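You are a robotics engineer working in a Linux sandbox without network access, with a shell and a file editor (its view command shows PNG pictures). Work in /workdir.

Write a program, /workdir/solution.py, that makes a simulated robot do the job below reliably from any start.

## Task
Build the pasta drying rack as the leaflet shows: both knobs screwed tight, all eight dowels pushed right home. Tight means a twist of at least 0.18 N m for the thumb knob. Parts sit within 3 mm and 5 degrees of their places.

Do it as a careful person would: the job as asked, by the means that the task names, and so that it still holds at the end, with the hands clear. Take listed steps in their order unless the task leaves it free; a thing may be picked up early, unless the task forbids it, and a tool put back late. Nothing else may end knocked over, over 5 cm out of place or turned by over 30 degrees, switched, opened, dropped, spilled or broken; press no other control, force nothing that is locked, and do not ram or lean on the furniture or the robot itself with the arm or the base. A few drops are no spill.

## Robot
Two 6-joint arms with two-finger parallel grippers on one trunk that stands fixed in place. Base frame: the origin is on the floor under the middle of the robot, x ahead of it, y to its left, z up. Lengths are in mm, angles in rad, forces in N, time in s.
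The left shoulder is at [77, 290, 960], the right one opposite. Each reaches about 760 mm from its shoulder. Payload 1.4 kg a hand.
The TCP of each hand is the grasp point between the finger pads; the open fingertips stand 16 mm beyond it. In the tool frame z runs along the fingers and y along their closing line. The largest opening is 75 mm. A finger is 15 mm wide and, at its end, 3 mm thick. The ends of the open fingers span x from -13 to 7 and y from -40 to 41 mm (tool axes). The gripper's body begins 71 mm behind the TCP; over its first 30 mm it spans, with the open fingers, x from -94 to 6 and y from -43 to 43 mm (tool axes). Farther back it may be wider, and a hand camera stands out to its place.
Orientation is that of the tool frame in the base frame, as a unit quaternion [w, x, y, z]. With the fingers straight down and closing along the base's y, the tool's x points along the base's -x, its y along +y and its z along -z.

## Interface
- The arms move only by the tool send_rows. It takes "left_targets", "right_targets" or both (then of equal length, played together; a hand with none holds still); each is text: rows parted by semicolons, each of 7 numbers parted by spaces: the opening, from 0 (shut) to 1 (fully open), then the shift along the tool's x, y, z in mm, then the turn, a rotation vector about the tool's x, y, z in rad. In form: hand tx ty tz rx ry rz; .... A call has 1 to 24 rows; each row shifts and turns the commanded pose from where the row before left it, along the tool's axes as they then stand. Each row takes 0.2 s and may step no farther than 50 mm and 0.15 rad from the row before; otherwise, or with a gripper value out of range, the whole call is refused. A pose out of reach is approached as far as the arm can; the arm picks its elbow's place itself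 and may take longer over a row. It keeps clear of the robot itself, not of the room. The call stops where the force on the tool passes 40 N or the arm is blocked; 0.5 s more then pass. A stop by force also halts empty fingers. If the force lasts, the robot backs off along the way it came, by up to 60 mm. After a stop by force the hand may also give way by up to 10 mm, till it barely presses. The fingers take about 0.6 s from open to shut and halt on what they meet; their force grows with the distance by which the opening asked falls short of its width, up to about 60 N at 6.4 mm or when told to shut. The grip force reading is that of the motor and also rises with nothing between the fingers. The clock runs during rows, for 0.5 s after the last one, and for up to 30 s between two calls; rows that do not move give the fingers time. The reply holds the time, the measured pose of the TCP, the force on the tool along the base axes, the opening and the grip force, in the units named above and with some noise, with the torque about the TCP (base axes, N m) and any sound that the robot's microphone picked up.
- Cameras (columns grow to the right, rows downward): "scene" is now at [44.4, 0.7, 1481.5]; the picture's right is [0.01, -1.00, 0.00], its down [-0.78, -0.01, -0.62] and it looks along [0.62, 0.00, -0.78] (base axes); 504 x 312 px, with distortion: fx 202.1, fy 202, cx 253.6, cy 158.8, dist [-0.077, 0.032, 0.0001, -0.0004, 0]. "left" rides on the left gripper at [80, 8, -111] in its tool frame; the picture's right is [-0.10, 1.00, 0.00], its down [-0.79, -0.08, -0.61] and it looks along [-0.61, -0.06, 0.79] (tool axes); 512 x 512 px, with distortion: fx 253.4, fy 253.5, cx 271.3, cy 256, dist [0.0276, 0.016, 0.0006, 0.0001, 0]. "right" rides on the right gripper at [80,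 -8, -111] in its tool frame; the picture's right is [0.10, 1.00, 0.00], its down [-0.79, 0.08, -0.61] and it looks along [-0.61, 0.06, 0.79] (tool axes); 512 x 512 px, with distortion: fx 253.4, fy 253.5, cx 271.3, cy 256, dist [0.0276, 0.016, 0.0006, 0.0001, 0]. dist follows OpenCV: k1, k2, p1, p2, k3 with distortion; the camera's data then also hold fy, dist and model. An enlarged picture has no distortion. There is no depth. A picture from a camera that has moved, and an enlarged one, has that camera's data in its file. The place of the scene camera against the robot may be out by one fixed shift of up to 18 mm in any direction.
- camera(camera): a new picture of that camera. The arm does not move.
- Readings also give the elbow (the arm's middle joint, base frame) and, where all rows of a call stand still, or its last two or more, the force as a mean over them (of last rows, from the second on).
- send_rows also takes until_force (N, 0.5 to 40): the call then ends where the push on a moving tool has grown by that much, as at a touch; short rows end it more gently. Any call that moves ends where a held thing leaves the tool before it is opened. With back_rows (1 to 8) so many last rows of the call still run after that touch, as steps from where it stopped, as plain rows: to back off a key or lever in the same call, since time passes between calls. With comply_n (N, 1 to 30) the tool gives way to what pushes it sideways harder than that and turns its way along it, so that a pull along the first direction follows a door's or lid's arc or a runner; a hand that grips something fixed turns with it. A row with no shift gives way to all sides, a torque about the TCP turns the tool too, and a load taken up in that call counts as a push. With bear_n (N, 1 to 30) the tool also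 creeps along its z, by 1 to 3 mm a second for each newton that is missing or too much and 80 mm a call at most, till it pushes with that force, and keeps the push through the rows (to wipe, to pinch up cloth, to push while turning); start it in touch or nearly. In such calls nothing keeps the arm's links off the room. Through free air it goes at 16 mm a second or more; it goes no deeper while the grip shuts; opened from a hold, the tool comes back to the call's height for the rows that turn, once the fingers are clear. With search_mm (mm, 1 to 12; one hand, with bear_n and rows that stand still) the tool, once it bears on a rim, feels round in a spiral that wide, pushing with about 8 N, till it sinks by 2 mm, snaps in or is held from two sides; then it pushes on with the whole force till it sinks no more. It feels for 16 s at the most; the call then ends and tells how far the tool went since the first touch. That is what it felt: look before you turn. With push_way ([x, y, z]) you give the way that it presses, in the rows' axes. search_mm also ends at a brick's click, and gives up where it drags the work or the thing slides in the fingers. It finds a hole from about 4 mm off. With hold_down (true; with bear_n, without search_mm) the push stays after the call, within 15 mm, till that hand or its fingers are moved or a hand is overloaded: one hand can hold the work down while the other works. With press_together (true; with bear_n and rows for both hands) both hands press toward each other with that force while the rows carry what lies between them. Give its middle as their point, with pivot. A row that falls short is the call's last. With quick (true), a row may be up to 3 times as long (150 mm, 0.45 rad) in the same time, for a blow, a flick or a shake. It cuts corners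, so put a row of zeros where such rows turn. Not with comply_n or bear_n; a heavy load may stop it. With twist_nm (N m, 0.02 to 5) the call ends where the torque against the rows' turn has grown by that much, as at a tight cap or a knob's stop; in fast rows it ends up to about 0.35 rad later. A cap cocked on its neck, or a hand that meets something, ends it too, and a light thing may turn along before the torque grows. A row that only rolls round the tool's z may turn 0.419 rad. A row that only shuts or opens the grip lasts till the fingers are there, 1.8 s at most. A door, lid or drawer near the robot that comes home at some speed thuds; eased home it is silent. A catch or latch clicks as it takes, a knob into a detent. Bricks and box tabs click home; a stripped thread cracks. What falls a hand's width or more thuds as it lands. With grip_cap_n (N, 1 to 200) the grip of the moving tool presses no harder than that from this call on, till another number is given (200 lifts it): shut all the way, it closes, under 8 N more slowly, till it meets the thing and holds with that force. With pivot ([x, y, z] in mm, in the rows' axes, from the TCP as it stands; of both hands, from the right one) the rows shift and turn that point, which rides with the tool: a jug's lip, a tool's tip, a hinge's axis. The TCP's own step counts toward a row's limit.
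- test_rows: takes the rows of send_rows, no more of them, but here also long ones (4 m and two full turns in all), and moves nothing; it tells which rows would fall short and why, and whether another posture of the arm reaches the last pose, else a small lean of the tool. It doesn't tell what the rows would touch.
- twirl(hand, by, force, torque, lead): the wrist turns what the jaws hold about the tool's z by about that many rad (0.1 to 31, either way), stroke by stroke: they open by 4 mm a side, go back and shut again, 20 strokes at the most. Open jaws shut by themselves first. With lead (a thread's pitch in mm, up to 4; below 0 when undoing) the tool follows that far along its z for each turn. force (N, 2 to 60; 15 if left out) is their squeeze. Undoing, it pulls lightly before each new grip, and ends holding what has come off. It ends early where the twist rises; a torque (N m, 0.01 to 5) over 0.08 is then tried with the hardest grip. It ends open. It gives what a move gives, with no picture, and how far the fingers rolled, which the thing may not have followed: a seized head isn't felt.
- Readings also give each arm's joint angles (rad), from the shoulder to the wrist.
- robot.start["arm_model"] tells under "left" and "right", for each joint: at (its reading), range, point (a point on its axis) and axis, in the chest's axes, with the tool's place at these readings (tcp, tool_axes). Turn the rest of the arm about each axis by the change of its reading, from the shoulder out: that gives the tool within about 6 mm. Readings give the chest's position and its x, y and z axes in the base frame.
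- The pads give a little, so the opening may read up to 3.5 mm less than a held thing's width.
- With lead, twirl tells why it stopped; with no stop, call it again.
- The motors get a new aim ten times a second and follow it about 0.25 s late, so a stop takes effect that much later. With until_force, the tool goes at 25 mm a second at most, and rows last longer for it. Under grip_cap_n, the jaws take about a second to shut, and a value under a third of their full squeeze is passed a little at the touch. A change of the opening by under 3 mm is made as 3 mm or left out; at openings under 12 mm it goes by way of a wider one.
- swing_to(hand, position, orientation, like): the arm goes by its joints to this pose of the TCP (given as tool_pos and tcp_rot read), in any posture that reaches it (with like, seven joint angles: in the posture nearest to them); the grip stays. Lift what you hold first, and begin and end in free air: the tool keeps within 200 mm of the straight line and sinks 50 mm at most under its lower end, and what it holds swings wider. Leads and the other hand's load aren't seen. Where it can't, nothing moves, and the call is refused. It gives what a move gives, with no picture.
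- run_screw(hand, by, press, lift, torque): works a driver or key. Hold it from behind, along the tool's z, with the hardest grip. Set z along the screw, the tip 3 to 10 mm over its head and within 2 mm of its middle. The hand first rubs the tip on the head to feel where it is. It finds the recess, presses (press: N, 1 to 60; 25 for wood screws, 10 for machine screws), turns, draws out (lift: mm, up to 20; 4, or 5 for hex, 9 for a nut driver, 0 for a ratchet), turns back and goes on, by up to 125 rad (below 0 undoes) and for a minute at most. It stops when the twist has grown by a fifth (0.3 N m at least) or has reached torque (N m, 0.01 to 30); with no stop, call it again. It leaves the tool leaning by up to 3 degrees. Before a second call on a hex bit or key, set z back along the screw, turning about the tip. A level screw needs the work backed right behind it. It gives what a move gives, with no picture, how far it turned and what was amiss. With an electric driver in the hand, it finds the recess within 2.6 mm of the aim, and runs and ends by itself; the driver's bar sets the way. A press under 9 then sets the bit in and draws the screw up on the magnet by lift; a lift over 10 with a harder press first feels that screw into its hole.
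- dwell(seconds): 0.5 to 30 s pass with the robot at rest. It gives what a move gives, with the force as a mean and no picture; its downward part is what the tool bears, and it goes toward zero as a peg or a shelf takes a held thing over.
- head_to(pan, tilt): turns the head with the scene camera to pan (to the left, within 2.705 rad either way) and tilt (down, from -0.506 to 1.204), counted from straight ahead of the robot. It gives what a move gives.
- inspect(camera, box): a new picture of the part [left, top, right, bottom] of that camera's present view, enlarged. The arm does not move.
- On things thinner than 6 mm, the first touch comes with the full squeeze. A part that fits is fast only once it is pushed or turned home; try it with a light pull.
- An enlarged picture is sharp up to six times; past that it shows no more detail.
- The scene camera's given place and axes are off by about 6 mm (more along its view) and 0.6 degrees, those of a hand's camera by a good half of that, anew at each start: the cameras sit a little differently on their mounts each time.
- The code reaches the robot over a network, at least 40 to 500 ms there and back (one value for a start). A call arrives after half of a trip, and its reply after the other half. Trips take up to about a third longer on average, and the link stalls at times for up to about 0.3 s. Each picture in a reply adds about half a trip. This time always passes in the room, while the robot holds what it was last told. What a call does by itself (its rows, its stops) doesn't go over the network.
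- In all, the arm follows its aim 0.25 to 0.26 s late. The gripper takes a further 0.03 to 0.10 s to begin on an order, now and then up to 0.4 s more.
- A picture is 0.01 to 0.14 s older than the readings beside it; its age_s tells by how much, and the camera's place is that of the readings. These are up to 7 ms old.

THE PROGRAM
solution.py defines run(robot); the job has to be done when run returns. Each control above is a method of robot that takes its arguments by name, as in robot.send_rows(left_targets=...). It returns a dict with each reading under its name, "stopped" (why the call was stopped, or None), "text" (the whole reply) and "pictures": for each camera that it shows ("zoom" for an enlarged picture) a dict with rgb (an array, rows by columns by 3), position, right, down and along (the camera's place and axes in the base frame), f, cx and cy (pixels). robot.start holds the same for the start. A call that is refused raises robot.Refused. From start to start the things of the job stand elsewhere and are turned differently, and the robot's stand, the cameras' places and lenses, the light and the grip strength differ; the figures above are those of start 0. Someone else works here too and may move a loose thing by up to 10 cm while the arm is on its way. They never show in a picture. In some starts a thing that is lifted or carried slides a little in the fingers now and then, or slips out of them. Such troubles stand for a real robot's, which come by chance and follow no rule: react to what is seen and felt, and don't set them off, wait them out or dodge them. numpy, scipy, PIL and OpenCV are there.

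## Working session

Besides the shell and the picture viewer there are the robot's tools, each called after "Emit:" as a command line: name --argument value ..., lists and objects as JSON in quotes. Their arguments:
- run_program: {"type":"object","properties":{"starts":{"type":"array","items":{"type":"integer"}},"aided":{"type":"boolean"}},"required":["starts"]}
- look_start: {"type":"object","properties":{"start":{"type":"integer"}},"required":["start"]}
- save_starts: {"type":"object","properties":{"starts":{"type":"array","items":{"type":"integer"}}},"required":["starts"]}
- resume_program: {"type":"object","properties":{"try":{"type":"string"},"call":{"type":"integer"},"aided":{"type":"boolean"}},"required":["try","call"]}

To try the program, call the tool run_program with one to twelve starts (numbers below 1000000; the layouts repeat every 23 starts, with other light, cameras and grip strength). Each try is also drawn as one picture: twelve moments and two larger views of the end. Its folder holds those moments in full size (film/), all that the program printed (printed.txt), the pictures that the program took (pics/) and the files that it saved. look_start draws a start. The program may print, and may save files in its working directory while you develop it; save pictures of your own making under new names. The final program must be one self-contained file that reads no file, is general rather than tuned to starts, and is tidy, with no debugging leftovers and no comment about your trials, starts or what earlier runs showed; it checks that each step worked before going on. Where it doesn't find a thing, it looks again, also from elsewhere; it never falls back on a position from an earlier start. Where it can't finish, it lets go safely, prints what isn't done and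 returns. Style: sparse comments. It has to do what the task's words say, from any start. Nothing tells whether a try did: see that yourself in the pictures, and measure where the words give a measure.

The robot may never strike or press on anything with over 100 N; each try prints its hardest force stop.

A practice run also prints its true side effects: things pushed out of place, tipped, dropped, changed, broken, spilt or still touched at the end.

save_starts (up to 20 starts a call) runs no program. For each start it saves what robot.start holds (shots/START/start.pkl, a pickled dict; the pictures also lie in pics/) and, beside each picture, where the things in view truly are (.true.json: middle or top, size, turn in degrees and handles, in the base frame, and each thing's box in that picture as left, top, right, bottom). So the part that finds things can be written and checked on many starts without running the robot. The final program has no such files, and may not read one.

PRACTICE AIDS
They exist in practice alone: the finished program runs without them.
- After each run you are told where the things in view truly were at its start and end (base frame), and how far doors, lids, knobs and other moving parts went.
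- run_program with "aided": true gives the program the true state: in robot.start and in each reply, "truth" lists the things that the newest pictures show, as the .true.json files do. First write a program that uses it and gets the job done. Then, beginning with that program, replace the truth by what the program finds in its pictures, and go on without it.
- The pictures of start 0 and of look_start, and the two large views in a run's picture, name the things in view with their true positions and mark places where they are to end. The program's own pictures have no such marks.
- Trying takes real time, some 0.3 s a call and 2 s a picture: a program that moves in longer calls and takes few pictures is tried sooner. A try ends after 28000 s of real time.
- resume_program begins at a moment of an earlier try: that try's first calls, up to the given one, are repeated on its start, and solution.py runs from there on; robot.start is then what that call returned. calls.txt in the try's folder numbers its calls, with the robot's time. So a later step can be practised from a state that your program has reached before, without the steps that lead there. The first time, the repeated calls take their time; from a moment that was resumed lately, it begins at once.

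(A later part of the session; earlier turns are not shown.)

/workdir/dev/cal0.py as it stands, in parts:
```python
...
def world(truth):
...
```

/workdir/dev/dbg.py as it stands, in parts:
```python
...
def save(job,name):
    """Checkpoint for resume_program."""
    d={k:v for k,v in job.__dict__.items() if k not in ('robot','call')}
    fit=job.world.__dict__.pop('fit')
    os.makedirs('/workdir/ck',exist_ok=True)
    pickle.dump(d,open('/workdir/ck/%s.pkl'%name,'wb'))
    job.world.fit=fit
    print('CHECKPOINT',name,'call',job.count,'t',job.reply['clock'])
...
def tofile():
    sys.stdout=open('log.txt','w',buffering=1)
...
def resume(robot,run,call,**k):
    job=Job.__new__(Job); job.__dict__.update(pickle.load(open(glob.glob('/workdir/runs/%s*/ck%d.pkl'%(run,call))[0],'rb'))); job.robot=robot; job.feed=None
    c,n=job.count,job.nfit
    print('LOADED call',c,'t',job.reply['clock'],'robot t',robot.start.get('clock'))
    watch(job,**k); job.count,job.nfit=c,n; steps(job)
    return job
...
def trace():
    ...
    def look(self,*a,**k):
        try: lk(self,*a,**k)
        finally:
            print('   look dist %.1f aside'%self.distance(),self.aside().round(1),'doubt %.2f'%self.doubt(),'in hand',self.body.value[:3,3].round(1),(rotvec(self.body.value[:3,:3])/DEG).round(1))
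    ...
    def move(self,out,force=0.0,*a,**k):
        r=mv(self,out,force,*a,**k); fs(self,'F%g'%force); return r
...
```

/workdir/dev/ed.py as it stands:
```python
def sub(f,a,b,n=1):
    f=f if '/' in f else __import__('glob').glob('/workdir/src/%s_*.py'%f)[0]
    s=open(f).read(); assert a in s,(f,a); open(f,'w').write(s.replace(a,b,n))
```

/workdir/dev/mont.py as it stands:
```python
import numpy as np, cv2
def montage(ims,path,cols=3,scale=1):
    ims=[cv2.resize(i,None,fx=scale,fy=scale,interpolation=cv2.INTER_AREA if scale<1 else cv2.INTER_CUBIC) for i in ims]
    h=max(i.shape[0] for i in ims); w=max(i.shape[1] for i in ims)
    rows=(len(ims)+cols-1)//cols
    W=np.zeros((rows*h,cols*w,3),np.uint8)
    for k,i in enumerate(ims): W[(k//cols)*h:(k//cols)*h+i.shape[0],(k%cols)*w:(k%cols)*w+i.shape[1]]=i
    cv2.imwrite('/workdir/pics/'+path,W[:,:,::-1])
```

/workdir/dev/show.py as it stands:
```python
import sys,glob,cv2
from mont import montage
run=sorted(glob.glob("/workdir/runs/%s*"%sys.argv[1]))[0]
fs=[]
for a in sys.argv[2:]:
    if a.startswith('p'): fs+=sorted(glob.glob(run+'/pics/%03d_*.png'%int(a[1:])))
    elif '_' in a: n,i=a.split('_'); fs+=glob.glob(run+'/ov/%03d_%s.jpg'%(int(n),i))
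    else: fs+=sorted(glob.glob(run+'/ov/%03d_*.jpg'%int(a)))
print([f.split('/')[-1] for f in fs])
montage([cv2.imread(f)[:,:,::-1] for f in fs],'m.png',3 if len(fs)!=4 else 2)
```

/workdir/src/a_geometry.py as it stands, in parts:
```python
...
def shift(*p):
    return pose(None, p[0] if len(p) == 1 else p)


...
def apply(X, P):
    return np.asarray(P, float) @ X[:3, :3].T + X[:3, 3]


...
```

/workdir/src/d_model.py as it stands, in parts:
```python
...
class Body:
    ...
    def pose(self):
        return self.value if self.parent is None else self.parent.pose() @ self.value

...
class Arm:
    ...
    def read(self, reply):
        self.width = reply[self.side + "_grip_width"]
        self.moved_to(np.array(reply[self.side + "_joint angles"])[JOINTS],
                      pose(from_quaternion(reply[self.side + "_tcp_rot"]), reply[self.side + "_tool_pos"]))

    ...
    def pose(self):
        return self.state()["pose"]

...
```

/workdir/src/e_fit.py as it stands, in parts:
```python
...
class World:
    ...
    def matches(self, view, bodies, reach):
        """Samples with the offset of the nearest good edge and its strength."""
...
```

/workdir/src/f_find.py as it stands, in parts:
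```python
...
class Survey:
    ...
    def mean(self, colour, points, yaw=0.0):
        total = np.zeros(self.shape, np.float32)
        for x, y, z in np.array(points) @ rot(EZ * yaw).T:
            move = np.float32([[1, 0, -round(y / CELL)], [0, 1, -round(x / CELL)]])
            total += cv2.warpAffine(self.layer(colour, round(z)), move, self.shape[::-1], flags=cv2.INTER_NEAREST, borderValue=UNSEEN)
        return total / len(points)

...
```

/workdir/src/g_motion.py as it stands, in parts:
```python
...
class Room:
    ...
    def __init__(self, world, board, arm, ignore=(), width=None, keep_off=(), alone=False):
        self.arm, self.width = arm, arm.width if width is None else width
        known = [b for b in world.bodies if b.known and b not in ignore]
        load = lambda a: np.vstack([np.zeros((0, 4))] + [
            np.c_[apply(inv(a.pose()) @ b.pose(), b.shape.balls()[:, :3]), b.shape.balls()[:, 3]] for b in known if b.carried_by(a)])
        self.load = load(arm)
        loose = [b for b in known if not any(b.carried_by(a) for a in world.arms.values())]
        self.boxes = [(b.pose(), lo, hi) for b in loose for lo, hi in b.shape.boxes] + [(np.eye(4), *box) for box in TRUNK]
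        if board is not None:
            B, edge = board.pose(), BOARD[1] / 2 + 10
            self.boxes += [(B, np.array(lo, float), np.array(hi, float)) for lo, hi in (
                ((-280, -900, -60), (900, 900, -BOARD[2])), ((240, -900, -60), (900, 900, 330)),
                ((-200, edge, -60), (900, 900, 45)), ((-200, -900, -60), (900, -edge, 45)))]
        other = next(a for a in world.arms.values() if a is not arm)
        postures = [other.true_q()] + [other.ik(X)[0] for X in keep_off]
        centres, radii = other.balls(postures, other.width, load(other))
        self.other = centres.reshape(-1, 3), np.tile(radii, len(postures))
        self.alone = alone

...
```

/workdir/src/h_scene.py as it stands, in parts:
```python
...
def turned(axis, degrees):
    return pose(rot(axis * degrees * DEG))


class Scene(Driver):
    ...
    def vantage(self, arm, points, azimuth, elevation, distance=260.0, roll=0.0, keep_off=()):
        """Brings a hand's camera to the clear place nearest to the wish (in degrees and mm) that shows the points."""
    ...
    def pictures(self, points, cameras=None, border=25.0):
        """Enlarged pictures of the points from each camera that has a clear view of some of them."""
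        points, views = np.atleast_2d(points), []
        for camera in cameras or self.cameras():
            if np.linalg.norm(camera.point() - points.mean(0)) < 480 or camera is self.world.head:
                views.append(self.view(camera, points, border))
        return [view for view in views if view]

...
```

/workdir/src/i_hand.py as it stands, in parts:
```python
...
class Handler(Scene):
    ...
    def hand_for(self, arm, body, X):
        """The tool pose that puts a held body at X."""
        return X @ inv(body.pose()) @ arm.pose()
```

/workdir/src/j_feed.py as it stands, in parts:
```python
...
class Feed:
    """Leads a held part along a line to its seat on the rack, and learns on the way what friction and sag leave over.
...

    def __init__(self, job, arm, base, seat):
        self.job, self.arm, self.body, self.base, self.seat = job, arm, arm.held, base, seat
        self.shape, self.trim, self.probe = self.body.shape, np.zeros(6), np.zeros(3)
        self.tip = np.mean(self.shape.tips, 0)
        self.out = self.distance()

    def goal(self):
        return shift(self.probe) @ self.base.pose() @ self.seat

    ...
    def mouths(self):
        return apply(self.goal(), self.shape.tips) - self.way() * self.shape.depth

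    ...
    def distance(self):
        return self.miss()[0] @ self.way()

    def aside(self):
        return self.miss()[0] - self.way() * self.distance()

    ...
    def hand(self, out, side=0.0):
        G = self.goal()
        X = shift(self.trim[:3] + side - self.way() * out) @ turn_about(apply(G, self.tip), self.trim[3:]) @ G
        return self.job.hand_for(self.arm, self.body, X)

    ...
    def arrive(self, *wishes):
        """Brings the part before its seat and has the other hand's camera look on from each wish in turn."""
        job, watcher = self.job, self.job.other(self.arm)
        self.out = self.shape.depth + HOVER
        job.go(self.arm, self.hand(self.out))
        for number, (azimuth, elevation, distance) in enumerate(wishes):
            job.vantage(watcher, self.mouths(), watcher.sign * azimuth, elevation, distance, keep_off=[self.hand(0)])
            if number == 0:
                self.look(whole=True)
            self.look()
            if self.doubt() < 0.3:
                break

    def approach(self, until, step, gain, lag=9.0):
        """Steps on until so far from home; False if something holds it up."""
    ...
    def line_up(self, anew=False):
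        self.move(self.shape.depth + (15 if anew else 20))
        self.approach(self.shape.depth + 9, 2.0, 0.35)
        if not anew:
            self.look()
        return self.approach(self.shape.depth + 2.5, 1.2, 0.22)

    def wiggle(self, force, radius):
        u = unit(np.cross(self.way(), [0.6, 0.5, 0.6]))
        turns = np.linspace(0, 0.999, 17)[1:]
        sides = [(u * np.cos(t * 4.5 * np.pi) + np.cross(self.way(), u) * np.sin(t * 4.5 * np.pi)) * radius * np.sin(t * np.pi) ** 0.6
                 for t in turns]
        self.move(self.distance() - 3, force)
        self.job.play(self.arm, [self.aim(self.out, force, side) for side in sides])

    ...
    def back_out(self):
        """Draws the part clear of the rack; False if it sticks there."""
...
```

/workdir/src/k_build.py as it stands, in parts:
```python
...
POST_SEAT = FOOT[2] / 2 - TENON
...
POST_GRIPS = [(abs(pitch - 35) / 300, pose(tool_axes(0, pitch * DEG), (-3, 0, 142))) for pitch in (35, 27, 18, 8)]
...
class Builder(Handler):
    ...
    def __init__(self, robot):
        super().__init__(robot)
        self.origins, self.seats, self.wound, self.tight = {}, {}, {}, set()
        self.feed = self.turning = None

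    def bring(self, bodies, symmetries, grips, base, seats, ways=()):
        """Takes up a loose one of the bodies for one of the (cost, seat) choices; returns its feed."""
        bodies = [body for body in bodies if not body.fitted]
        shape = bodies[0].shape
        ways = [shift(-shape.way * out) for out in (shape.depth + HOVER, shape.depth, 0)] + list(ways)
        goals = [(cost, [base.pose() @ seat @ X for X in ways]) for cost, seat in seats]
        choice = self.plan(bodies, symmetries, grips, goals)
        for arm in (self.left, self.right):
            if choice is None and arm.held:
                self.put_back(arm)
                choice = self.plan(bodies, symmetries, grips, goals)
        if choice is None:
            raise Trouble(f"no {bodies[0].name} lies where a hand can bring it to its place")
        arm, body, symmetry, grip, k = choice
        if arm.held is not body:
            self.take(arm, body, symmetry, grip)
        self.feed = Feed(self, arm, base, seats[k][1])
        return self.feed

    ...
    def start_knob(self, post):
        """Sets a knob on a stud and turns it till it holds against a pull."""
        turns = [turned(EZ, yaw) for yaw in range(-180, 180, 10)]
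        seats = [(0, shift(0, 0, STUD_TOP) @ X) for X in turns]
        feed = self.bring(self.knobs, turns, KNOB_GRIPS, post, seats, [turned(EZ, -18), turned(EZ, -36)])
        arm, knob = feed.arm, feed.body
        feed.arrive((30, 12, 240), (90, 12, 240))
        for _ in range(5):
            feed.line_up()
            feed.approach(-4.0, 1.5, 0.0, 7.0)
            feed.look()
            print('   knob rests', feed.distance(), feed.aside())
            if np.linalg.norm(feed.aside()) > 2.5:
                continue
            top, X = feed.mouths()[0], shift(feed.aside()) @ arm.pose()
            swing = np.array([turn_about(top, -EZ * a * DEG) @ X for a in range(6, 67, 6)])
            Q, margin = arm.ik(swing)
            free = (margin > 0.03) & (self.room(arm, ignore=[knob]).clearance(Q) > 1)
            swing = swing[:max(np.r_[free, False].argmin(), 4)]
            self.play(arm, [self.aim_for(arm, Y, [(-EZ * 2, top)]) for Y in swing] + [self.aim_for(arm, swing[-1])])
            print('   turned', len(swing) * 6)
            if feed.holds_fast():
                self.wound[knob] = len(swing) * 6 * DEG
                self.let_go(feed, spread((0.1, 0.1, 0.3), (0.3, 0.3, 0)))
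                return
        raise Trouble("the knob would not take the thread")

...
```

```bash
cd /workdir/dev; cat > /tmp/e.py <<'E'
from ed import sub
sub('g','self.other = centres.reshape(-1, 3), np.tile(radii, len(postures))','self.other = centres.reshape(-1, 3), np.tile(radii, len(postures)) + ELBOW_ROOM')
sub('g','TRUNK = ','ELBOW_ROOM = 18.0\nTRUNK = ')
sub('j','def __init__(self, job, arm, base, seat):','def __init__(self, job, arm, base, seat, ways):')
sub('j','''        self.tip = np.mean(self.shape.tips, 0)
''','''        self.tip, self.ways = np.mean(self.shape.tips, 0), ways
''')
sub('j','''            job.vantage(watcher, self.mouths(), watcher.sign * azimuth, elevation, distance, keep_off=[self.hand(0)])
''','''            job.vantage(watcher, self.mouths(), watcher.sign * azimuth, elevation, distance, keep_off=busy)
''')
sub('j','''        job.go(self.arm, self.hand(self.out))
''','''        job.go(self.arm, self.hand(self.out))
        busy = [job.hand_for(self.arm, self.body, self.goal() @ X) for X in self.ways]
''')
sub('k','Feed(self, arm, base, seats[k][1])','Feed(self, arm, base, seats[k][1], ways)')
sub('k','[turned(EZ, -18), turned(EZ, -36)])','[turned(EZ, -25), turned(EZ, -50)])')
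E
python3 - < /tmp/e.py; cd ..; cat > solution.py <<'E'
import sys; sys.path.insert(0,'/workdir/dev')
import dbg
from dbg import *
from k_build import POST_GRIPS, POST_SEAT
def run(robot):
    tofile(); trace()
    job=resume(robot,'038_start7',39)
    for a in (job.left,job.right): a.in_step=True
    seats = [(0.03 * (x < 0) + 0.02 * abs(quarter), shift(x, 0, POST_SEAT) @ turned(EZ, 90 * quarter)) for x in (100,-100) for quarter in (-1, 0, 1)]
    f = job.bring(job.posts, [turned(EZ, 90 * k) for k in range(4)], POST_GRIPS, job.foot, seats)
    f.arrive((80, 18, 240), (50, 42, 240))
    v=job.pictures([f.mouths()[0]-EZ*25, f.mouths()[0]+EZ*40],[job.left.camera],30)[0]
    s=job.world.matches(v,[job.foot],8); P=apply(inv(job.foot.pose()),s['P'])
    m=(np.abs(P[:,1])<15)&(np.abs(P[:,0])<115)
    print('socket',np.c_[P[m],s['offset'][m]*240/v.f[0],s['strength'][m]][::2])
    save(job,'post7') if False else None
    rng=np.random.default_rng(1)
    inside=14
    f.line_up()
    for trial in range(24):
        force,radius=[(0.3,3),(1.0,3),(0.3,5),(1.0,5)][trial%4]
        a=rng.random()*6.28; f.probe=np.array([np.cos(a),np.sin(a),0])*2.2
        f.line_up(True); f.approach(inside,2.0,0.0,6.0)
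        log=[round(f.distance(),1)]; side=(f.aside()-f.probe).round(1)
        for k in range(3):
            if f.distance()<inside: break
            f.wiggle(force,radius); log.append(round(f.distance(),1))
        f.probe=np.zeros(3); f.look()
        print('TRIAL',force,radius,side,log,'->',round(f.distance(),1),f.aside().round(1))
        f.move(f.distance()+4)
        if not f.back_out(): print('stuck'); f.move(40)
        f.look()
E
```

```text
(no output)
```

Emit:
resume_program --try "038_start7" --call 39 --aided true

```text
start 7: the program ran to its end; ended at 1138 s after 825 calls; force stops 0; side effects: pasta post is still touched; picture: runs/042_start7/film.png
truly, at the start (base frame, mm): pasta rack foot middle [460.0, 38.0, 762.0], turned -90.0 degrees; pasta rack post middle [541.0, -91.0, 864.0], turned -90.0 degrees; pasta rack post middle [541.0, -171.0, 864.0], turned -90.0 degrees; pasta rack beam middle [459.0, 193.0, 767.0], turned -90.0 degrees; drying dowel middle [323.0, 337.0, 766.0], turned -180.0 degrees; drying dowel middle [363.0, 338.0, 766.0], turned -180.0 degrees; drying dowel middle [403.0, 338.0, 766.0], turned -180.0 degrees; drying dowel middle [443.0, 338.0, 766.0], turned -180.0 degrees; drying dowel middle [327.0, -263.0, 766.0], turned -180.0 degrees; drying dowel middle [367.0, -262.0, 766.0], turned -180.0 degrees; drying dowel middle [407.0, -262.0, 766.0], turned -180.0 degrees; drying dowel middle [447.0, -262.0, 766.0], turned -180.0 degrees; thumb knob middle [445.0, -124.0, 760.0], turned 164.0 degrees; thumb knob middle [303.0, -111.0, 760.0], turned -24.0 degrees; blue work board middle [440.0, 38.0, 754.0], turned -90.0 degrees
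truly, at the end (base frame, mm): pasta rack foot middle [460.0, 38.0, 762.0], turned -90.0 degrees; pasta rack post middle [541.0, -91.0, 864.0], turned -90.0 degrees; pasta rack post middle [559.0, 36.0, 901.0], turned -88.0 degrees; pasta rack beam middle [459.0, 193.0, 767.0], turned -90.0 degrees; drying dowel middle [323.0, 337.0, 766.0], turned -180.0 degrees; drying dowel middle [363.0, 338.0, 766.0], turned -180.0 degrees; drying dowel middle [403.0, 338.0, 766.0], turned -180.0 degrees; drying dowel middle [443.0, 338.0, 766.0], turned -180.0 degrees; drying dowel middle [327.0, -263.0, 766.0], turned -180.0 degrees; drying dowel middle [367.0, -262.0, 766.0], turned -180.0 degrees; drying dowel middle [407.0, -262.0, 766.0], turned -180.0 degrees; drying dowel middle [447.0, -262.0, 766.0], turned -180.0 degrees; thumb knob middle [445.0, -124.0, 760.0], turned 164.0 degrees; thumb knob middle [303.0, -111.0, 760.0], turned -24.0 degrees; blue work board middle [440.0, 38.0, 754.0], turned -90.0 degrees; pasta rack leaflet middle [753.0, 162.0, 873.0], turned -97.0 degrees
```

```bash
cd /workdir/runs; grep -v "F0 out\|sighting\|  fit" 042_start7/log.txt | head -48 | cut -c1-150;  grep  "TRIAL\|stuck\|TEXT\|Error" 042_start7/log.txt | cut -c1-220
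```

```text
LOADED call 39 t 73.0 robot t 74.5
   plan right post [ 544.01 -177.94  754.04] 0 0 1 0.13
   look dist 46.5 aside [-4.1  5.1 -0. ] doubt 1.25 in hand [115.8  -1.4  83. ] [   0.5 -124.7   -1.1]
   look dist 46.6 aside [-4.1  4.6 -0. ] doubt 1.05 in hand [116.5  -1.4  82.7] [   0.7 -124.6   -1.1]
   look dist 46.7 aside [-4.4  3.  -0. ] doubt 0.75 in hand [116.7  -1.4  82.7] [   0.6 -124.6   -1.1]
socket [[107.23  -5.15  10.    -0.7    0.9 ]
 [107.23  -2.65  10.    -0.7    0.91]
 [107.23  -0.14  10.    -0.07   0.7 ]
 [107.23   2.36  10.    -0.78   0.91]
 [107.23   4.86  10.    -0.78   0.88]
 [107.23   7.37  10.    -0.78   0.87]
 [ 91.1    5.01  10.     0.17   0.96]
 [ 91.1    2.5   10.     0.17   0.96]
 [ 91.1    0.    10.     0.18   0.96]
 [ 91.1   -2.5   10.     0.16   0.96]
 [ 91.1   -5.01  10.     0.16   0.96]
 [106.26   8.9   10.     0.01   0.75]
 [103.76   8.9   10.     0.01   0.85]
 [101.25   8.9   10.    -0.     0.95]
 [ 98.75   8.9   10.    -0.01   0.94]
 [ 96.24   8.9   10.    -0.01   0.95]
 [ 93.74   8.9   10.     0.     0.96]
 [ 94.06  -7.05  10.    -0.26   0.94]
 [ 96.57  -7.05  10.    -0.25   0.94]
 [ 99.07  -7.05  10.    -0.26   0.94]
 [101.58  -7.05  10.    -0.25   0.94]
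 [104.08  -7.05  10.    -0.24   0.93]]
   look dist 24.5 aside [ 1.4 -1.6  0. ] doubt 0.66 in hand [116.9  -1.3  82.6] [   0.9 -124.6   -1.2]
  [97] F0.3 out 14.5 dist 17.6 aside [-4.1 -3.1 -0. ] ang [-0.8  0.9 -0. ] trim [ 0.4  1.5 -0. ] [ 0.3 -0.2  0.1] F [2.6 1.3 1.5] w 23.5
  [99] F0.3 out 14.2 dist 17.6 aside [-3.2 -2.5 -0. ] ang [-0.7  0.8  0. ] trim [ 0.4  1.5 -0. ] [ 0.3 -0.2  0.1] F [-0.8 -0.6  0.2] w 23.5
  [101] F0.3 out 14.6 dist 17.7 aside [-3.1 -1.5 -0. ] ang [-0.5  0.7  0.2] trim [ 0.4  1.5 -0. ] [ 0.3 -0.2  0.1] F [0.7 0.8 0.7] w 23.5
   look dist 18.0 aside [-1.2 -3.5 -0. ] doubt 0.64 in hand [116.1  -1.1  82.4] [   1.  -124.7   -1.2]
TRIAL 0.3 3 [-2.1 -2.8 -0. ] [np.float64(17.5), np.float64(17.2), np.float64(17.6), np.float64(17.7)] -> 18.0 [-1.2 -3.5 -0. ]
   look dist 33.5 aside [ 1.8 -1.3  0. ] doubt 0.67 in hand [116.2  -1.1  82.3] [   1.2 -124.7   -1.3]
  [128] F1 out 14.5 dist 17.8 aside [-2.2 -1.2 -0. ] ang [-0.3  0.5  0.1] trim [ 0.6 -1.2 -0. ] [-0.1  0.  -0.2] F [7.1 6.  1.4] w 23.5
  [130] F1 out 14.5 dist 17.7 aside [-2.3 -0.8 -0. ] ang [-0.2  0.5  0.2] trim [ 0.6 -1.2 -0. ] [-0.1  0.  -0.2] F [4.9 4.4 2.6] w 23.5
  [132] F1 out 14.1 dist 17.1 aside [-2.5 -0.2 -0. ] ang [-0.1  0.5  0.2] trim [ 0.6 -1.2 -0. ] [-0.1  0.  -0.2] F [-7.8 -6.4 -0.3] w 23.5
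   look dist 18.2 aside [-5.  0. -0.] doubt 0.62 in hand [116.2  -1.   82.1] [   1.3 -124.7   -1.3]
TRIAL 1.0 3 [-4.6  0.2 -0. ] [np.float64(17.5), np.float64(17.5), np.float64(17.1), np.float64(17.4)] -> 18.2 [-5.  0. -0.]
   look dist 35.2 aside [0.6 3.6 0. ] doubt 0.63 in hand [116.3  -1.   82. ] [   1.4 -124.6   -1.3]
  [160] F0.3 out 14.6 dist 17.6 aside [-0.4 -1.4 -0. ] ang [-0.2  0.1 -0.2] trim [-0.7  0.9 -0. ] [-0.1  0.2  0.1] F [-0.8 -0.3 -0.4] w 23.5
  [162] F0.3 out 15.3 dist 17.9 aside [-0.2 -2.  -0. ] ang [-0.1  0.1 -0.2] trim [-0.7  0.9 -0. ] [-0.1  0.2  0.1] F [-1.2 -1.9 -0.8] w 23.5
  [164] F0.3 out 15.1 dist 18.1 aside [-1.1 -2.1 -0. ] ang [-0.  -0.1 -0.1] trim [-0.7  0.9 -0. ] [-0.1  0.2  0.1] F [1.  0.3 0.1] w 23.5
   look dist 17.9 aside [-2.8 -5.3 -0. ] doubt 0.62 in hand [116.1  -0.9  82.2] [   1.5 -124.7   -1.3]
TRIAL 0.3 5 [-1.7 -3.3 -0. ] [np.float64(17.6), np.float64(18.3), np.float64(18.1), np.float64(18.3)] -> 17.9 [-2.8 -5.3 -0. ]
   look dist 35.2 aside [ 3.8 -0.3  0. ] doubt 0.63 in hand [116.2  -0.9  82.1] [   1.6 -124.6   -1.3]
  [193] F1 out 14.3 dist 17.7 aside [-3.6 -0.1 -0. ] ang [-0.2  0.8  0.2] trim [ 0.4 -0.9 -0. ] [-0.1 -0.1 -0.1] F [4.4 2.5 1.5] w 23.5
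  [195] F1 out 14.3 dist 17.2 aside [-2.4 -0.3 -0. ] ang [-0.1  0.7  0.2] trim [ 0.4 -0.9 -0. ] [-0.1 -0.1 -0.1] F [-1.2 -1.3  1.4] w 23.5
TRIAL 0.3 3 [-2.1 -2.8 -0. ] [np.float64(17.5), np.float64(17.2), np.float64(17.6), np.float64(17.7)] -> 18.0 [-1.2 -3.5 -0. ]
TRIAL 1.0 3 [-4.6  0.2 -0. ] [np.float64(17.5), np.float64(17.5), np.float64(17.1), np.float64(17.4)] -> 18.2 [-5.  0. -0.]
TRIAL 0.3 5 [-1.7 -3.3 -0. ] [np.float64(17.6), np.float64(18.3), np.float64(18.1), np.float64(18.3)] -> 17.9 [-2.8 -5.3 -0. ]
TRIAL 1.0 5 [-5.8  1.2 -0. ] [np.float64(17.3), np.float64(17.3), np.float64(17.2), np.float64(17.2)] -> 18.0 [-5.   0.2 -0. ]
TRIAL 0.3 3 [-0.3 -4.6 -0. ] [np.float64(18.0), np.float64(18.1), np.float64(18.0), np.float64(17.9)] -> 18.1 [ 0.1 -6.5 -0. ]
TRIAL 1.0 3 [ 0.5 -2.2 -0. ] [np.float64(18.3), np.float64(17.6), np.float64(17.9), np.float64(17.8)] -> 18.2 [-0.8 -1.9 -0. ]
TRIAL 0.3 5 [-3.5  1.1 -0. ] [np.float64(18.1), np.float64(18.2), np.float64(17.6), np.float64(18.5)] -> 18.1 [-6.9 -1.9 -0. ]
TRIAL 1.0 5 [-0.4 -3.4 -0. ] [np.float64(17.5), np.float64(17.5), np.float64(17.5), np.float64(17.6)] -> 18.0 [-0.1 -4.1 -0. ]
TRIAL 0.3 3 [-0.6 -2.3 -0. ] [np.float64(17.7), np.float64(18.5), np.float64(17.6), np.float64(16.4)] -> 16.7 [ 0.3 -0.7 -0. ]
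TRIAL 1.0 3 [-4.5 -1.5 -0. ] [np.float64(18.0), np.float64(17.9), np.float64(17.5), np.float64(17.9)] -> 18.1 [-4.2 -0.9 -0. ]
TRIAL 0.3 5 [-1.3  1.3 -0. ] [np.float64(17.6), np.float64(13.2)] -> 13.3 [-0.2 -0.  -0. ]
TRIAL 1.0 5 [-0.3  0.5 -0. ] [np.float64(15.7), np.float64(7.8)] -> 8.4 [ 0.5 -0.7 -0. ]
TRIAL 0.3 3 [-0.1 -2.9 -0. ] [np.float64(17.9), np.float64(18.2), np.float64(18.1), np.float64(18.1)] -> 18.1 [-0.9 -4.9 -0. ]
TRIAL 1.0 3 [-2.6  0.3 -0. ] [np.float64(17.7), np.float64(18.0), np.float64(17.0), np.float64(17.4)] -> 18.0 [-3.3  0.5 -0. ]
TRIAL 0.3 5 [-1.3 -2.7 -0. ] [np.float64(18.4), np.float64(18.0), np.float64(18.3), np.float64(18.4)] -> 18.1 [-0.9 -6.4 -0. ]
TRIAL 1.0 5 [-1.1 -3.6 -0. ] [np.float64(17.7), np.float64(17.6), np.float64(18.0), np.float64(17.9)] -> 18.2 [-1.1 -2.7 -0. ]
TRIAL 0.3 3 [-4.4 -2.7 -0. ] [np.float64(17.8), np.float64(17.9), np.float64(18.1), np.float64(18.1)] -> 18.2 [-4.2 -2.4 -0. ]
TRIAL 1.0 3 [-0.4 -4.5 -0. ] [np.float64(17.9), np.float64(17.7), np.float64(17.9), np.float64(17.7)] -> 18.2 [-0.2 -4.  -0. ]
TRIAL 0.3 5 [-1.3 -3.1 -0. ] [np.float64(17.6), np.float64(17.9), np.float64(17.6), np.float64(17.6)] -> 18.1 [-1.9 -3.2 -0. ]
TRIAL 1.0 5 [-1.2 -0.7  0. ] [np.float64(17.0), np.float64(7.6)] -> 7.3 [ 0.5 -0.5 -0. ]
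TRIAL 0.3 3 [-3.8 -0.2 -0. ] [np.float64(17.6), np.float64(17.5), np.float64(18.0), np.float64(17.9)] -> 18.4 [-4.  -0.9 -0. ]
TRIAL 1.0 3 [-1.5 -4.1 -0. ] [np.float64(18.1), np.float64(18.4), np.float64(17.8), np.float64(18.4)] -> 18.1 [-1.2 -5.1 -0. ]
TRIAL 0.3 5 [-2.2 -3.7 -0. ] [np.float64(17.9), np.float64(18.2), np.float64(16.3), np.float64(10.4)] -> 10.4 [ 0.2 -0.4 -0. ]
TRIAL 1.0 5 [-3.2  0.1 -0. ] [np.float64(18.3), np.float64(17.9), np.float64(17.8), np.float64(17.7)] -> 18.2 [-4.2 -0.6 -0. ]
```

```bash
cd /workdir; python3 - <<'E'
s=open('solution.py').read()
a=s.index("    v=job.pictures"); 
s=s[:a]+'''    rng=np.random.default_rng(1)
    inside=14
    f.line_up()
    for trial in range(24):
        force,gain,push=[(0.0,0.6,4.5),(0.5,0.6,2.5),(0.0,0.9,3.0)][trial%3]
        a=rng.random()*6.28; f.probe=np.array([np.cos(a),np.sin(a),0])*2.2
        f.line_up(True); f.approach(inside,2.0,0.0,6.0)
        a=rng.random()*6.28; f.probe=np.array([np.cos(a),np.sin(a),0])*0.5
        log=[]
        for k in range(16):
            log.append('%.1f(%.1f %.1f)'%(f.distance(),*(f.aside()-f.probe)[:2]))
            if f.distance()<inside: break
            f.trim[:3]+=gain*f.aside()
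            f.move(f.distance()-push-(2 if f.distance()<16.8 else 0),force)
        f.probe=np.zeros(3); f.look()
        print('TRIAL',force,gain,push,len(log),'->',round(f.distance(),1),f.aside().round(1),' '.join(log))
        f.move(f.distance()+4)
        if not f.back_out(): print('stuck'); f.move(40)
        f.trim*=0.3
        f.look()
'''
open('solution.py','w').write(s)
E
```

```text
(no output)
```

Emit:
resume_program --try "038_start7" --call 39 --aided true

```text
start 7: the program ran to its end; ended at 1079 s after 956 calls; force stops 0; side effects: pasta post is still touched; picture: runs/043_start7/film.png
truly, at the start (base frame, mm): pasta rack foot middle [460.0, 38.0, 762.0], turned -90.0 degrees; pasta rack post middle [541.0, -91.0, 864.0], turned -90.0 degrees; pasta rack post middle [541.0, -171.0, 864.0], turned -90.0 degrees; pasta rack beam middle [459.0, 193.0, 767.0], turned -90.0 degrees; drying dowel middle [323.0, 337.0, 766.0], turned -180.0 degrees; drying dowel middle [363.0, 338.0, 766.0], turned -180.0 degrees; drying dowel middle [403.0, 338.0, 766.0], turned -180.0 degrees; drying dowel middle [443.0, 338.0, 766.0], turned -180.0 degrees; drying dowel middle [327.0, -263.0, 766.0], turned -180.0 degrees; drying dowel middle [367.0, -262.0, 766.0], turned -180.0 degrees; drying dowel middle [407.0, -262.0, 766.0], turned -180.0 degrees; drying dowel middle [447.0, -262.0, 766.0], turned -180.0 degrees; thumb knob middle [445.0, -124.0, 760.0], turned 164.0 degrees; thumb knob middle [303.0, -111.0, 760.0], turned -24.0 degrees; blue work board middle [440.0, 38.0, 754.0], turned -90.0 degrees
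truly, at the end (base frame, mm): pasta rack foot middle [458.0, 37.0, 762.0], turned -90.0 degrees; pasta rack post middle [541.0, -91.0, 864.0], turned -90.0 degrees; pasta rack post middle [558.0, 37.0, 901.0], turned -88.0 degrees; pasta rack beam middle [459.0, 193.0, 767.0], turned -90.0 degrees; drying dowel middle [323.0, 337.0, 766.0], turned -180.0 degrees; drying dowel middle [363.0, 338.0, 766.0], turned -180.0 degrees; drying dowel middle [403.0, 338.0, 766.0], turned -180.0 degrees; drying dowel middle [443.0, 338.0, 766.0], turned -180.0 degrees; drying dowel middle [327.0, -263.0, 766.0], turned -180.0 degrees; drying dowel middle [367.0, -262.0, 766.0], turned -180.0 degrees; drying dowel middle [407.0, -262.0, 766.0], turned -180.0 degrees; drying dowel middle [447.0, -262.0, 766.0], turned -180.0 degrees; thumb knob middle [445.0, -124.0, 760.0], turned 164.0 degrees; thumb knob middle [303.0, -111.0, 760.0], turned -24.0 degrees; blue work board middle [440.0, 38.0, 754.0], turned -90.0 degrees; pasta rack leaflet middle [753.0, 162.0, 873.0], turned -97.0 degrees
```

```bash
cd /workdir/runs; grep  "TRIAL\|stuck\|TEXT\|Error" 043_start7/log.txt | cut -c1-320
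```

```text
TRIAL 0.0 0.6 4.5 16 -> 17.9 [ 0.  -0.9  0. ] 17.9(-0.1 -1.7) 17.6(-1.0 -0.9) 18.0(-0.9 -1.0) 17.9(-1.0 -0.8) 18.6(-1.6 -0.5) 18.2(-1.4 -0.9) 18.2(-1.5 -0.9) 18.0(-1.6 -0.7) 17.9(-1.5 -0.6) 17.9(-1.9 -0.7) 17.8(-1.5 -1.1) 18.2(-1.2 -0.4) 18.2(-0.3 0.1) 18.0(-0.1 -0.2) 17.8(0.1 -0.0) 17.9(-0.3 -0.0)
TRIAL 0.5 0.6 2.5 5 -> 13.8 [-0.4  1.3 -0. ] 17.5(-3.0 -2.4) 17.7(-2.1 -2.4) 18.0(-1.6 -1.6) 15.7(-0.8 1.4) 13.8(-0.6 1.9)
TRIAL 0.0 0.9 3.0 16 -> 14.5 [-0.1  0.7 -0. ] 17.5(-0.8 -3.7) 18.6(-2.0 -3.0) 18.2(0.6 -1.5) 18.0(1.0 -1.8) 17.9(1.9 -0.1) 18.1(1.9 -0.0) 18.0(0.9 2.9) 17.1(0.3 2.4) 16.5(-0.2 0.9) 16.3(-0.2 0.9) 15.6(0.2 0.3) 15.5(0.0 0.8) 14.9(-0.0 0.4) 15.1(0.3 0.1) 14.4(0.0 0.1) 14.4(0.0 0.1)
TRIAL 0.0 0.6 4.5 16 -> 15.4 [-0.1  0.9 -0. ] 16.9(-1.5 2.4) 17.2(-0.8 1.6) 16.0(0.1 0.4) 16.3(-0.9 0.7) 15.6(-0.7 0.6) 15.6(-0.3 0.1) 15.6(-0.3 0.2) 15.7(-0.2 0.3) 15.7(-0.2 0.3) 15.7(-0.3 0.2) 15.7(-0.3 0.2) 15.5(-0.1 0.3) 15.6(-0.1 0.3) 15.4(0.2 -0.0) 15.4(0.1 0.1) 15.1(0.2 -0.1)
TRIAL 0.5 0.6 2.5 3 -> 12.6 [-0.5  1.3 -0. ] 17.2(0.4 1.1) 15.6(-0.1 1.5) 12.3(-0.8 2.0)
TRIAL 0.0 0.9 3.0 9 -> 13.1 [-0.2  0.6 -0. ] 15.7(-1.2 2.1) 15.4(-0.9 1.5) 15.4(-0.6 0.1) 15.6(-0.7 0.1) 15.8(-0.9 -0.2) 15.5(-0.6 -0.0) 15.0(-0.6 0.3) 14.4(-0.3 0.3) 12.7(-0.0 0.2)
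TRIAL 0.0 0.6 4.5 16 -> 14.9 [-0.5  1.2 -0. ] 19.2(0.7 -1.7) 17.9(0.0 -0.8) 17.9(-0.8 -0.8) 17.8(-1.5 -0.4) 17.8(-1.6 -0.3) 17.9(-1.7 -0.3) 18.1(-1.1 -1.1) 18.3(-0.5 -0.3) 17.9(-0.5 -0.1) 17.9(-0.4 -0.2) 17.7(-0.1 0.4) 17.6(-0.1 0.2) 16.5(-0.2 2.2) 15.7(-0.2 1.8) 15.2(0.0 1.6) 15.4(-0.1 0.8)
TRIAL 0.5 0.6 2.5 16 -> 17.2 [ 0.5  2.3 -0. ] 17.8(-2.3 -5.1) 18.1(-2.1 -4.1) 18.2(-0.5 -2.6) 17.8(-0.4 -1.7) 17.9(1.2 -0.8) 17.7(1.2 -0.9) 17.6(0.9 -0.6) 17.9(0.7 -0.4) 17.9(0.7 -0.3) 17.9(0.7 -0.3) 17.9(0.7 -0.2) 17.9(0.6 -0.1) 17.9(0.6 -0.1) 17.9(0.6 -0.1) 17.6(0.5 0.7) 16.9(0.5 2.8)
TRIAL 0.0 0.9 3.0 16 -> 17.8 [ 0.2 -1.7  0. ] 17.6(-2.2 -3.1) 18.1(-2.1 -3.7) 18.3(0.9 -0.6) 18.0(0.6 0.0) 18.1(0.7 0.0) 17.9(1.1 -0.1) 17.9(0.8 -0.0) 17.9(1.8 0.6) 17.4(1.7 2.2) 17.2(1.5 0.2) 17.4(0.4 1.0) 18.1(0.9 -0.3) 17.5(0.0 -0.5) 17.8(-0.1 -0.6) 18.0(-0.2 -0.5) 17.9(-0.2 -0.5)
TRIAL 0.0 0.6 4.5 16 -> 17.7 [ 0.2 -0.2  0. ] 17.2(-3.3 -2.6) 18.0(-2.7 -3.2) 18.1(-1.3 -2.2) 17.9(-0.3 -1.8) 17.8(-0.4 -1.8) 18.5(-0.9 -1.0) 17.9(0.2 -0.6) 17.7(0.3 -0.6) 17.6(0.1 -0.3) 17.6(0.2 -0.3) 17.4(0.1 -0.1) 17.5(0.1 -0.2) 17.5(0.1 -0.1) 17.5(0.2 -0.4) 17.5(0.2 -0.4) 17.5(0.2 -0.3)
TRIAL 0.5 0.6 2.5 2 -> 13.3 [-0.4  1.3 -0. ] 16.1(-1.5 2.3) 13.0(-0.1 1.0)
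TRIAL 0.0 0.9 3.0 9 -> 13.4 [-0.5  1.1 -0. ] 17.4(-0.6 -3.1) 17.8(-0.9 -2.4) 17.9(-1.5 -2.0) 17.9(-1.4 -1.1) 16.8(-0.6 1.3) 14.6(-1.0 1.6) 14.2(0.0 0.1) 14.4(-0.5 1.6) 13.1(-0.2 1.2)
TRIAL 0.0 0.6 4.5 9 -> 14.0 [-0.4  1.  -0. ] 18.5(-3.3 -0.5) 18.3(-3.0 0.1) 18.2(-2.6 -0.3) 18.8(-1.9 -0.6) 16.8(-0.1 0.8) 16.1(-0.4 1.0) 15.0(-0.4 1.3) 14.5(-0.3 1.3) 13.9(-0.2 1.2)
TRIAL 0.5 0.6 2.5 2 -> 10.7 [-0.4  1.2 -0. ] 15.5(0.3 1.1) 11.0(-0.1 0.6)
TRIAL 0.0 0.9 3.0 8 -> 14.0 [-0.6  1.4 -0. ] 17.6(-1.5 -3.2) 18.4(-1.7 -2.5) 18.1(-0.8 -0.4) 17.7(-0.4 0.3) 17.4(-0.1 1.7) 16.8(0.8 1.8) 15.3(-0.7 1.6) 14.0(-0.8 1.5)
TRIAL 0.0 0.6 4.5 16 -> 15.3 [-0.6  1.2 -0. ] 17.5(1.3 -1.2) 17.5(-1.0 -2.6) 17.6(-1.1 -2.6) 18.0(-1.4 -2.5) 17.8(-1.2 -2.6) 17.7(-1.4 -2.3) 18.4(-1.8 -2.4) 17.8(-2.0 -1.6) 18.2(-1.1 -0.5) 17.8(0.7 0.7) 17.3(0.7 0.9) 17.3(1.0 1.7) 17.5(1.3 1.5) 16.6(0.5 1.1) 15.3(0.5 0.4) 15.1(0.2 0.6)
TRIAL 0.5 0.6 2.5 3 -> 12.8 [-0.3  1.  -0. ] 16.5(0.6 0.2) 15.0(-0.6 1.8) 12.7(-0.6 0.7)
TRIAL 0.0 0.9 3.0 15 -> 13.3 [-0.2  0.7 -0. ] 17.8(0.0 -1.6) 17.9(-0.3 -0.4) 17.9(-0.6 -0.3) 18.2(-1.1 0.7) 17.9(-0.9 0.6) 18.1(-1.0 0.9) 17.6(-0.8 0.2) 17.9(-0.6 -0.1) 17.8(-0.4 0.1) 17.7(-0.4 0.1) 17.0(-0.2 1.2) 16.8(0.1 0.9) 16.2(0.3 1.0) 16.0(-0.7 1.7) 13.0(0.1 1.1)
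TRIAL 0.0 0.6 4.5 16 -> 14.3 [-0.1  0.6 -0. ] 17.3(-4.0 -1.3) 18.2(-3.6 -1.8) 16.2(0.4 0.8) 14.7(0.3 1.0) 14.6(0.1 1.2) 15.1(0.1 1.1) 14.4(0.3 1.1) 14.6(0.3 0.9) 14.6(0.3 0.9) 14.6(0.3 0.9) 14.8(0.2 0.4) 14.3(0.1 0.7) 14.3(0.3 0.7) 14.3(0.3 0.7) 14.5(0.3 0.6) 14.1(0.3 0.7)
TRIAL 0.5 0.6 2.5 16 -> 16.3 [-0.1  0.7 -0. ] 17.7(0.6 -2.4) 17.9(-0.2 -1.1) 17.8(-0.4 -1.1) 17.6(-0.5 -1.0) 17.6(-1.7 -0.3) 17.7(-1.6 -0.6) 17.4(-1.4 -0.8) 17.4(-1.3 -0.7) 17.5(-1.7 -0.6) 17.6(-1.3 -0.5) 17.5(-1.1 -0.2) 17.8(-1.3 -0.7) 17.7(-1.3 -0.7) 17.6(-1.0 -0.6) 17.5(-1.0 -0.6) 16.1(0.7 1.1)
TRIAL 0.0 0.9 3.0 2 -> 14.2 [-0.3  1.  -0. ] 16.4(0.6 0.7) 14.0(0.2 1.1)
TRIAL 0.0 0.6 4.5 16 -> 16.4 [-0.7  0.5 -0. ] 18.2(0.8 1.0) 17.0(-0.7 1.3) 16.1(-0.9 1.5) 15.8(-0.4 1.2) 16.1(-0.1 0.7) 16.0(-0.7 0.6) 16.2(-0.8 0.7) 16.1(-0.4 0.5) 15.9(-0.6 0.5) 16.0(-0.6 0.5) 16.3(-0.8 0.0) 15.8(-0.5 0.1) 15.8(-0.4 0.3) 15.8(-0.4 0.3) 16.0(-0.3 0.2) 15.9(-0.3 0.2)
TRIAL 0.5 0.6 2.5 3 -> 12.2 [-0.3  1.  -0. ] 17.0(-2.1 2.0) 15.0(-0.8 0.8) 11.8(-0.5 0.3)
TRIAL 0.0 0.9 3.0 16 -> 14.8 [-0.4  1.2 -0. ] 17.8(1.9 -1.4) 17.8(-0.5 0.0) 18.0(-0.8 0.5) 17.9(-0.6 0.4) 17.8(-0.6 0.5) 18.2(-0.3 -0.0) 18.1(-0.3 -0.0) 18.0(-0.4 0.3) 17.0(0.2 0.3) 16.8(0.1 1.3) 16.7(0.4 0.8) 16.5(0.1 1.3) 16.4(0.1 1.3) 16.0(-0.4 1.3) 15.0(-0.1 0.8) 15.2(-0.3 1.2)
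```

```bash
cd /workdir/dev; grep "  fit\|look" ../runs/043_start7/log.txt | head -24 | cut -c1-150;grep "look" ../runs/043_start7/log.txt | awk 'NR%4==0' | cut -c1-120; python3 show.py 043_start7 74 76 80
```

```text
  fit68 [42] r1+s5 t=78 (0.3s) s=2.0 bo:1.00/75 fo:1.00/29 po:0.96/147 po:0.98/263
  fit69 [42] r1+s5 t=78 (0.3s) s=2.0 bo:1.00/75 fo:1.00/29 po:0.95/147 po:0.98/263
  fit70 [51] l2+r1+s4 t=94 (0.2s) s=1.1 po:0.95/178 fo:1.00/68
  fit71 [51] l2+r1+s4 t=94 (0.2s) s=0.8 po:0.96/178 fo:1.00/68
  fit72 [51] l2+r1+s4 t=94 (0.2s) s=0.6 po:0.96/178 fo:1.00/68
   look dist 49.7 aside [-5.5  4.  -0. ] doubt 1.25 in hand [115.6  -1.3  84.1] [   0.5 -124.9   -1. ]
  fit73 [54] l3+r3+s5 t=94 (0.2s) s=2.7 po:1.00/250 fo:0.94/225
  fit74 [54] l3+r3+s5 t=94 (0.2s) s=1.8 po:1.00/250 fo:0.94/225
   look dist 49.8 aside [-5.5  3.6 -0. ] doubt 1.05 in hand [116.1  -1.1  83.9] [   0.6 -124.8   -1. ]
  fit75 [58] l4+r3+s5 t=100 (0.2s) s=2.0 po:1.00/263 fo:0.89/198
  fit76 [58] l4+r3+s5 t=100 (0.2s) s=2.0 po:0.99/262 fo:0.89/201
   look dist 49.9 aside [-5.6  2.6 -0. ] doubt 0.56 in hand [116.2  -1.1  83.8] [   0.4 -124.8   -0.9]
  fit77 [70] l5+r3+s5 t=112 (0.2s) s=1.2 po:1.00/289 fo:0.87/180
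  fit78 [70] l5+r3+s5 t=112 (0.2s) s=1.3 po:1.00/289 fo:0.89/181
   look dist 25.9 aside [-0.  -1.6  0. ] doubt 0.60 in hand [116.4  -1.1  83.9] [   0.6 -124.8   -0.9]
  fit79 [112] l5+r3+s5 t=157 (0.2s) s=2.2 po:0.98/295 fo:0.90/186
  fit80 [112] l5+r3+s5 t=157 (0.2s) s=1.9 po:0.98/295 fo:0.92/186
   look dist 17.9 aside [ 0.  -0.9  0. ] doubt 0.63 in hand [116.   -0.9  83.7] [   0.7 -124.9   -0.9]
  fit81 [121] l5+r3+s5 t=166 (0.2s) s=1.3 po:1.00/282 fo:0.93/178
  fit82 [121] l5+r3+s5 t=166 (0.2s) s=0.9 po:0.99/282 fo:0.93/178
   look dist 35.3 aside [ 7.3  8.3 -0. ] doubt 0.65 in hand [115.9  -0.8  83.8] [   0.9 -125.    -0.9]
  fit83 [142] l5+r3+s5 t=188 (0.2s) s=1.3 po:0.99/283 fo:0.91/192
  fit84 [142] l5+r3+s5 t=188 (0.2s) s=1.2 po:0.99/283 fo:0.91/192
   look dist 13.8 aside [-0.4  1.3 -0. ] doubt 0.63 in hand [116.1  -0.8  83.6] [   0.9 -125.    -1. ]
   look dist 25.9 aside [-0.  -1.6  0. ] doubt 0.60 in hand [116.4  -1.1  83.9] [   0.6 -124.8   -0.9]
   look dist 35.4 aside [ 5.   5.1 -0. ] doubt 0.63 in hand [116.   -0.8  83.7] [   1. -125.   -1.]
   look dist 35.8 aside [ 5.7 -3.4  0. ] doubt 0.61 in hand [115.9  -0.7  83.8] [   1.2 -125.1   -1. ]
   look dist 34.6 aside [ 6.4 -0.5  0. ] doubt 0.60 in hand [116.   -0.7  83.7] [   1.3 -125.1   -1. ]
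   look dist 34.1 aside [ 4.6  7.4 -0. ] doubt 0.61 in hand [115.9  -0.5  83.6] [   1.4 -125.1   -1. ]
   look dist 36.3 aside [ 7.2  5.4 -0. ] doubt 0.61 in hand [115.9  -0.5  83.7] [   1.5 -125.1   -1. ]
   look dist 34.5 aside [ 2.2  3.2 -0. ] doubt 0.61 in hand [115.9  -0.5  83.6] [   1.6 -125.1   -1. ]
   look dist 35.1 aside [-0.3  1.  -0. ] doubt 0.61 in hand [115.9  -0.5  83.8] [   1.6 -125.2   -1. ]
   look dist 32.8 aside [ 0.1  2.2 -0. ] doubt 0.67 in hand [116.3  -0.5  83.9] [   1.7 -125.1   -1.1]
   look dist 34.8 aside [ 1.4  1.6 -0. ] doubt 0.59 in hand [116.   -0.5  83.8] [   1.6 -125.2   -1. ]
   look dist 34.1 aside [ 4.5  5.8 -0. ] doubt 0.60 in hand [115.9  -0.5  83.9] [   1.6 -125.2   -1. ]
   look dist 33.7 aside [ 3.6 -7.9  0. ] doubt 0.57 in hand [115.9  -0.6  83.9] [   1.5 -125.2   -1. ]
   look dist 34.7 aside [ 2.7  2.2 -0. ] doubt 0.59 in hand [116.1  -0.5  83.4] [   1.6 -125.    -1. ]
['074_0.jpg', '074_1.jpg', '074_2.jpg', '076_0.jpg', '076_1.jpg', '076_2.jpg', '080_0.jpg', '080_1.jpg', '080_2.jpg']
```

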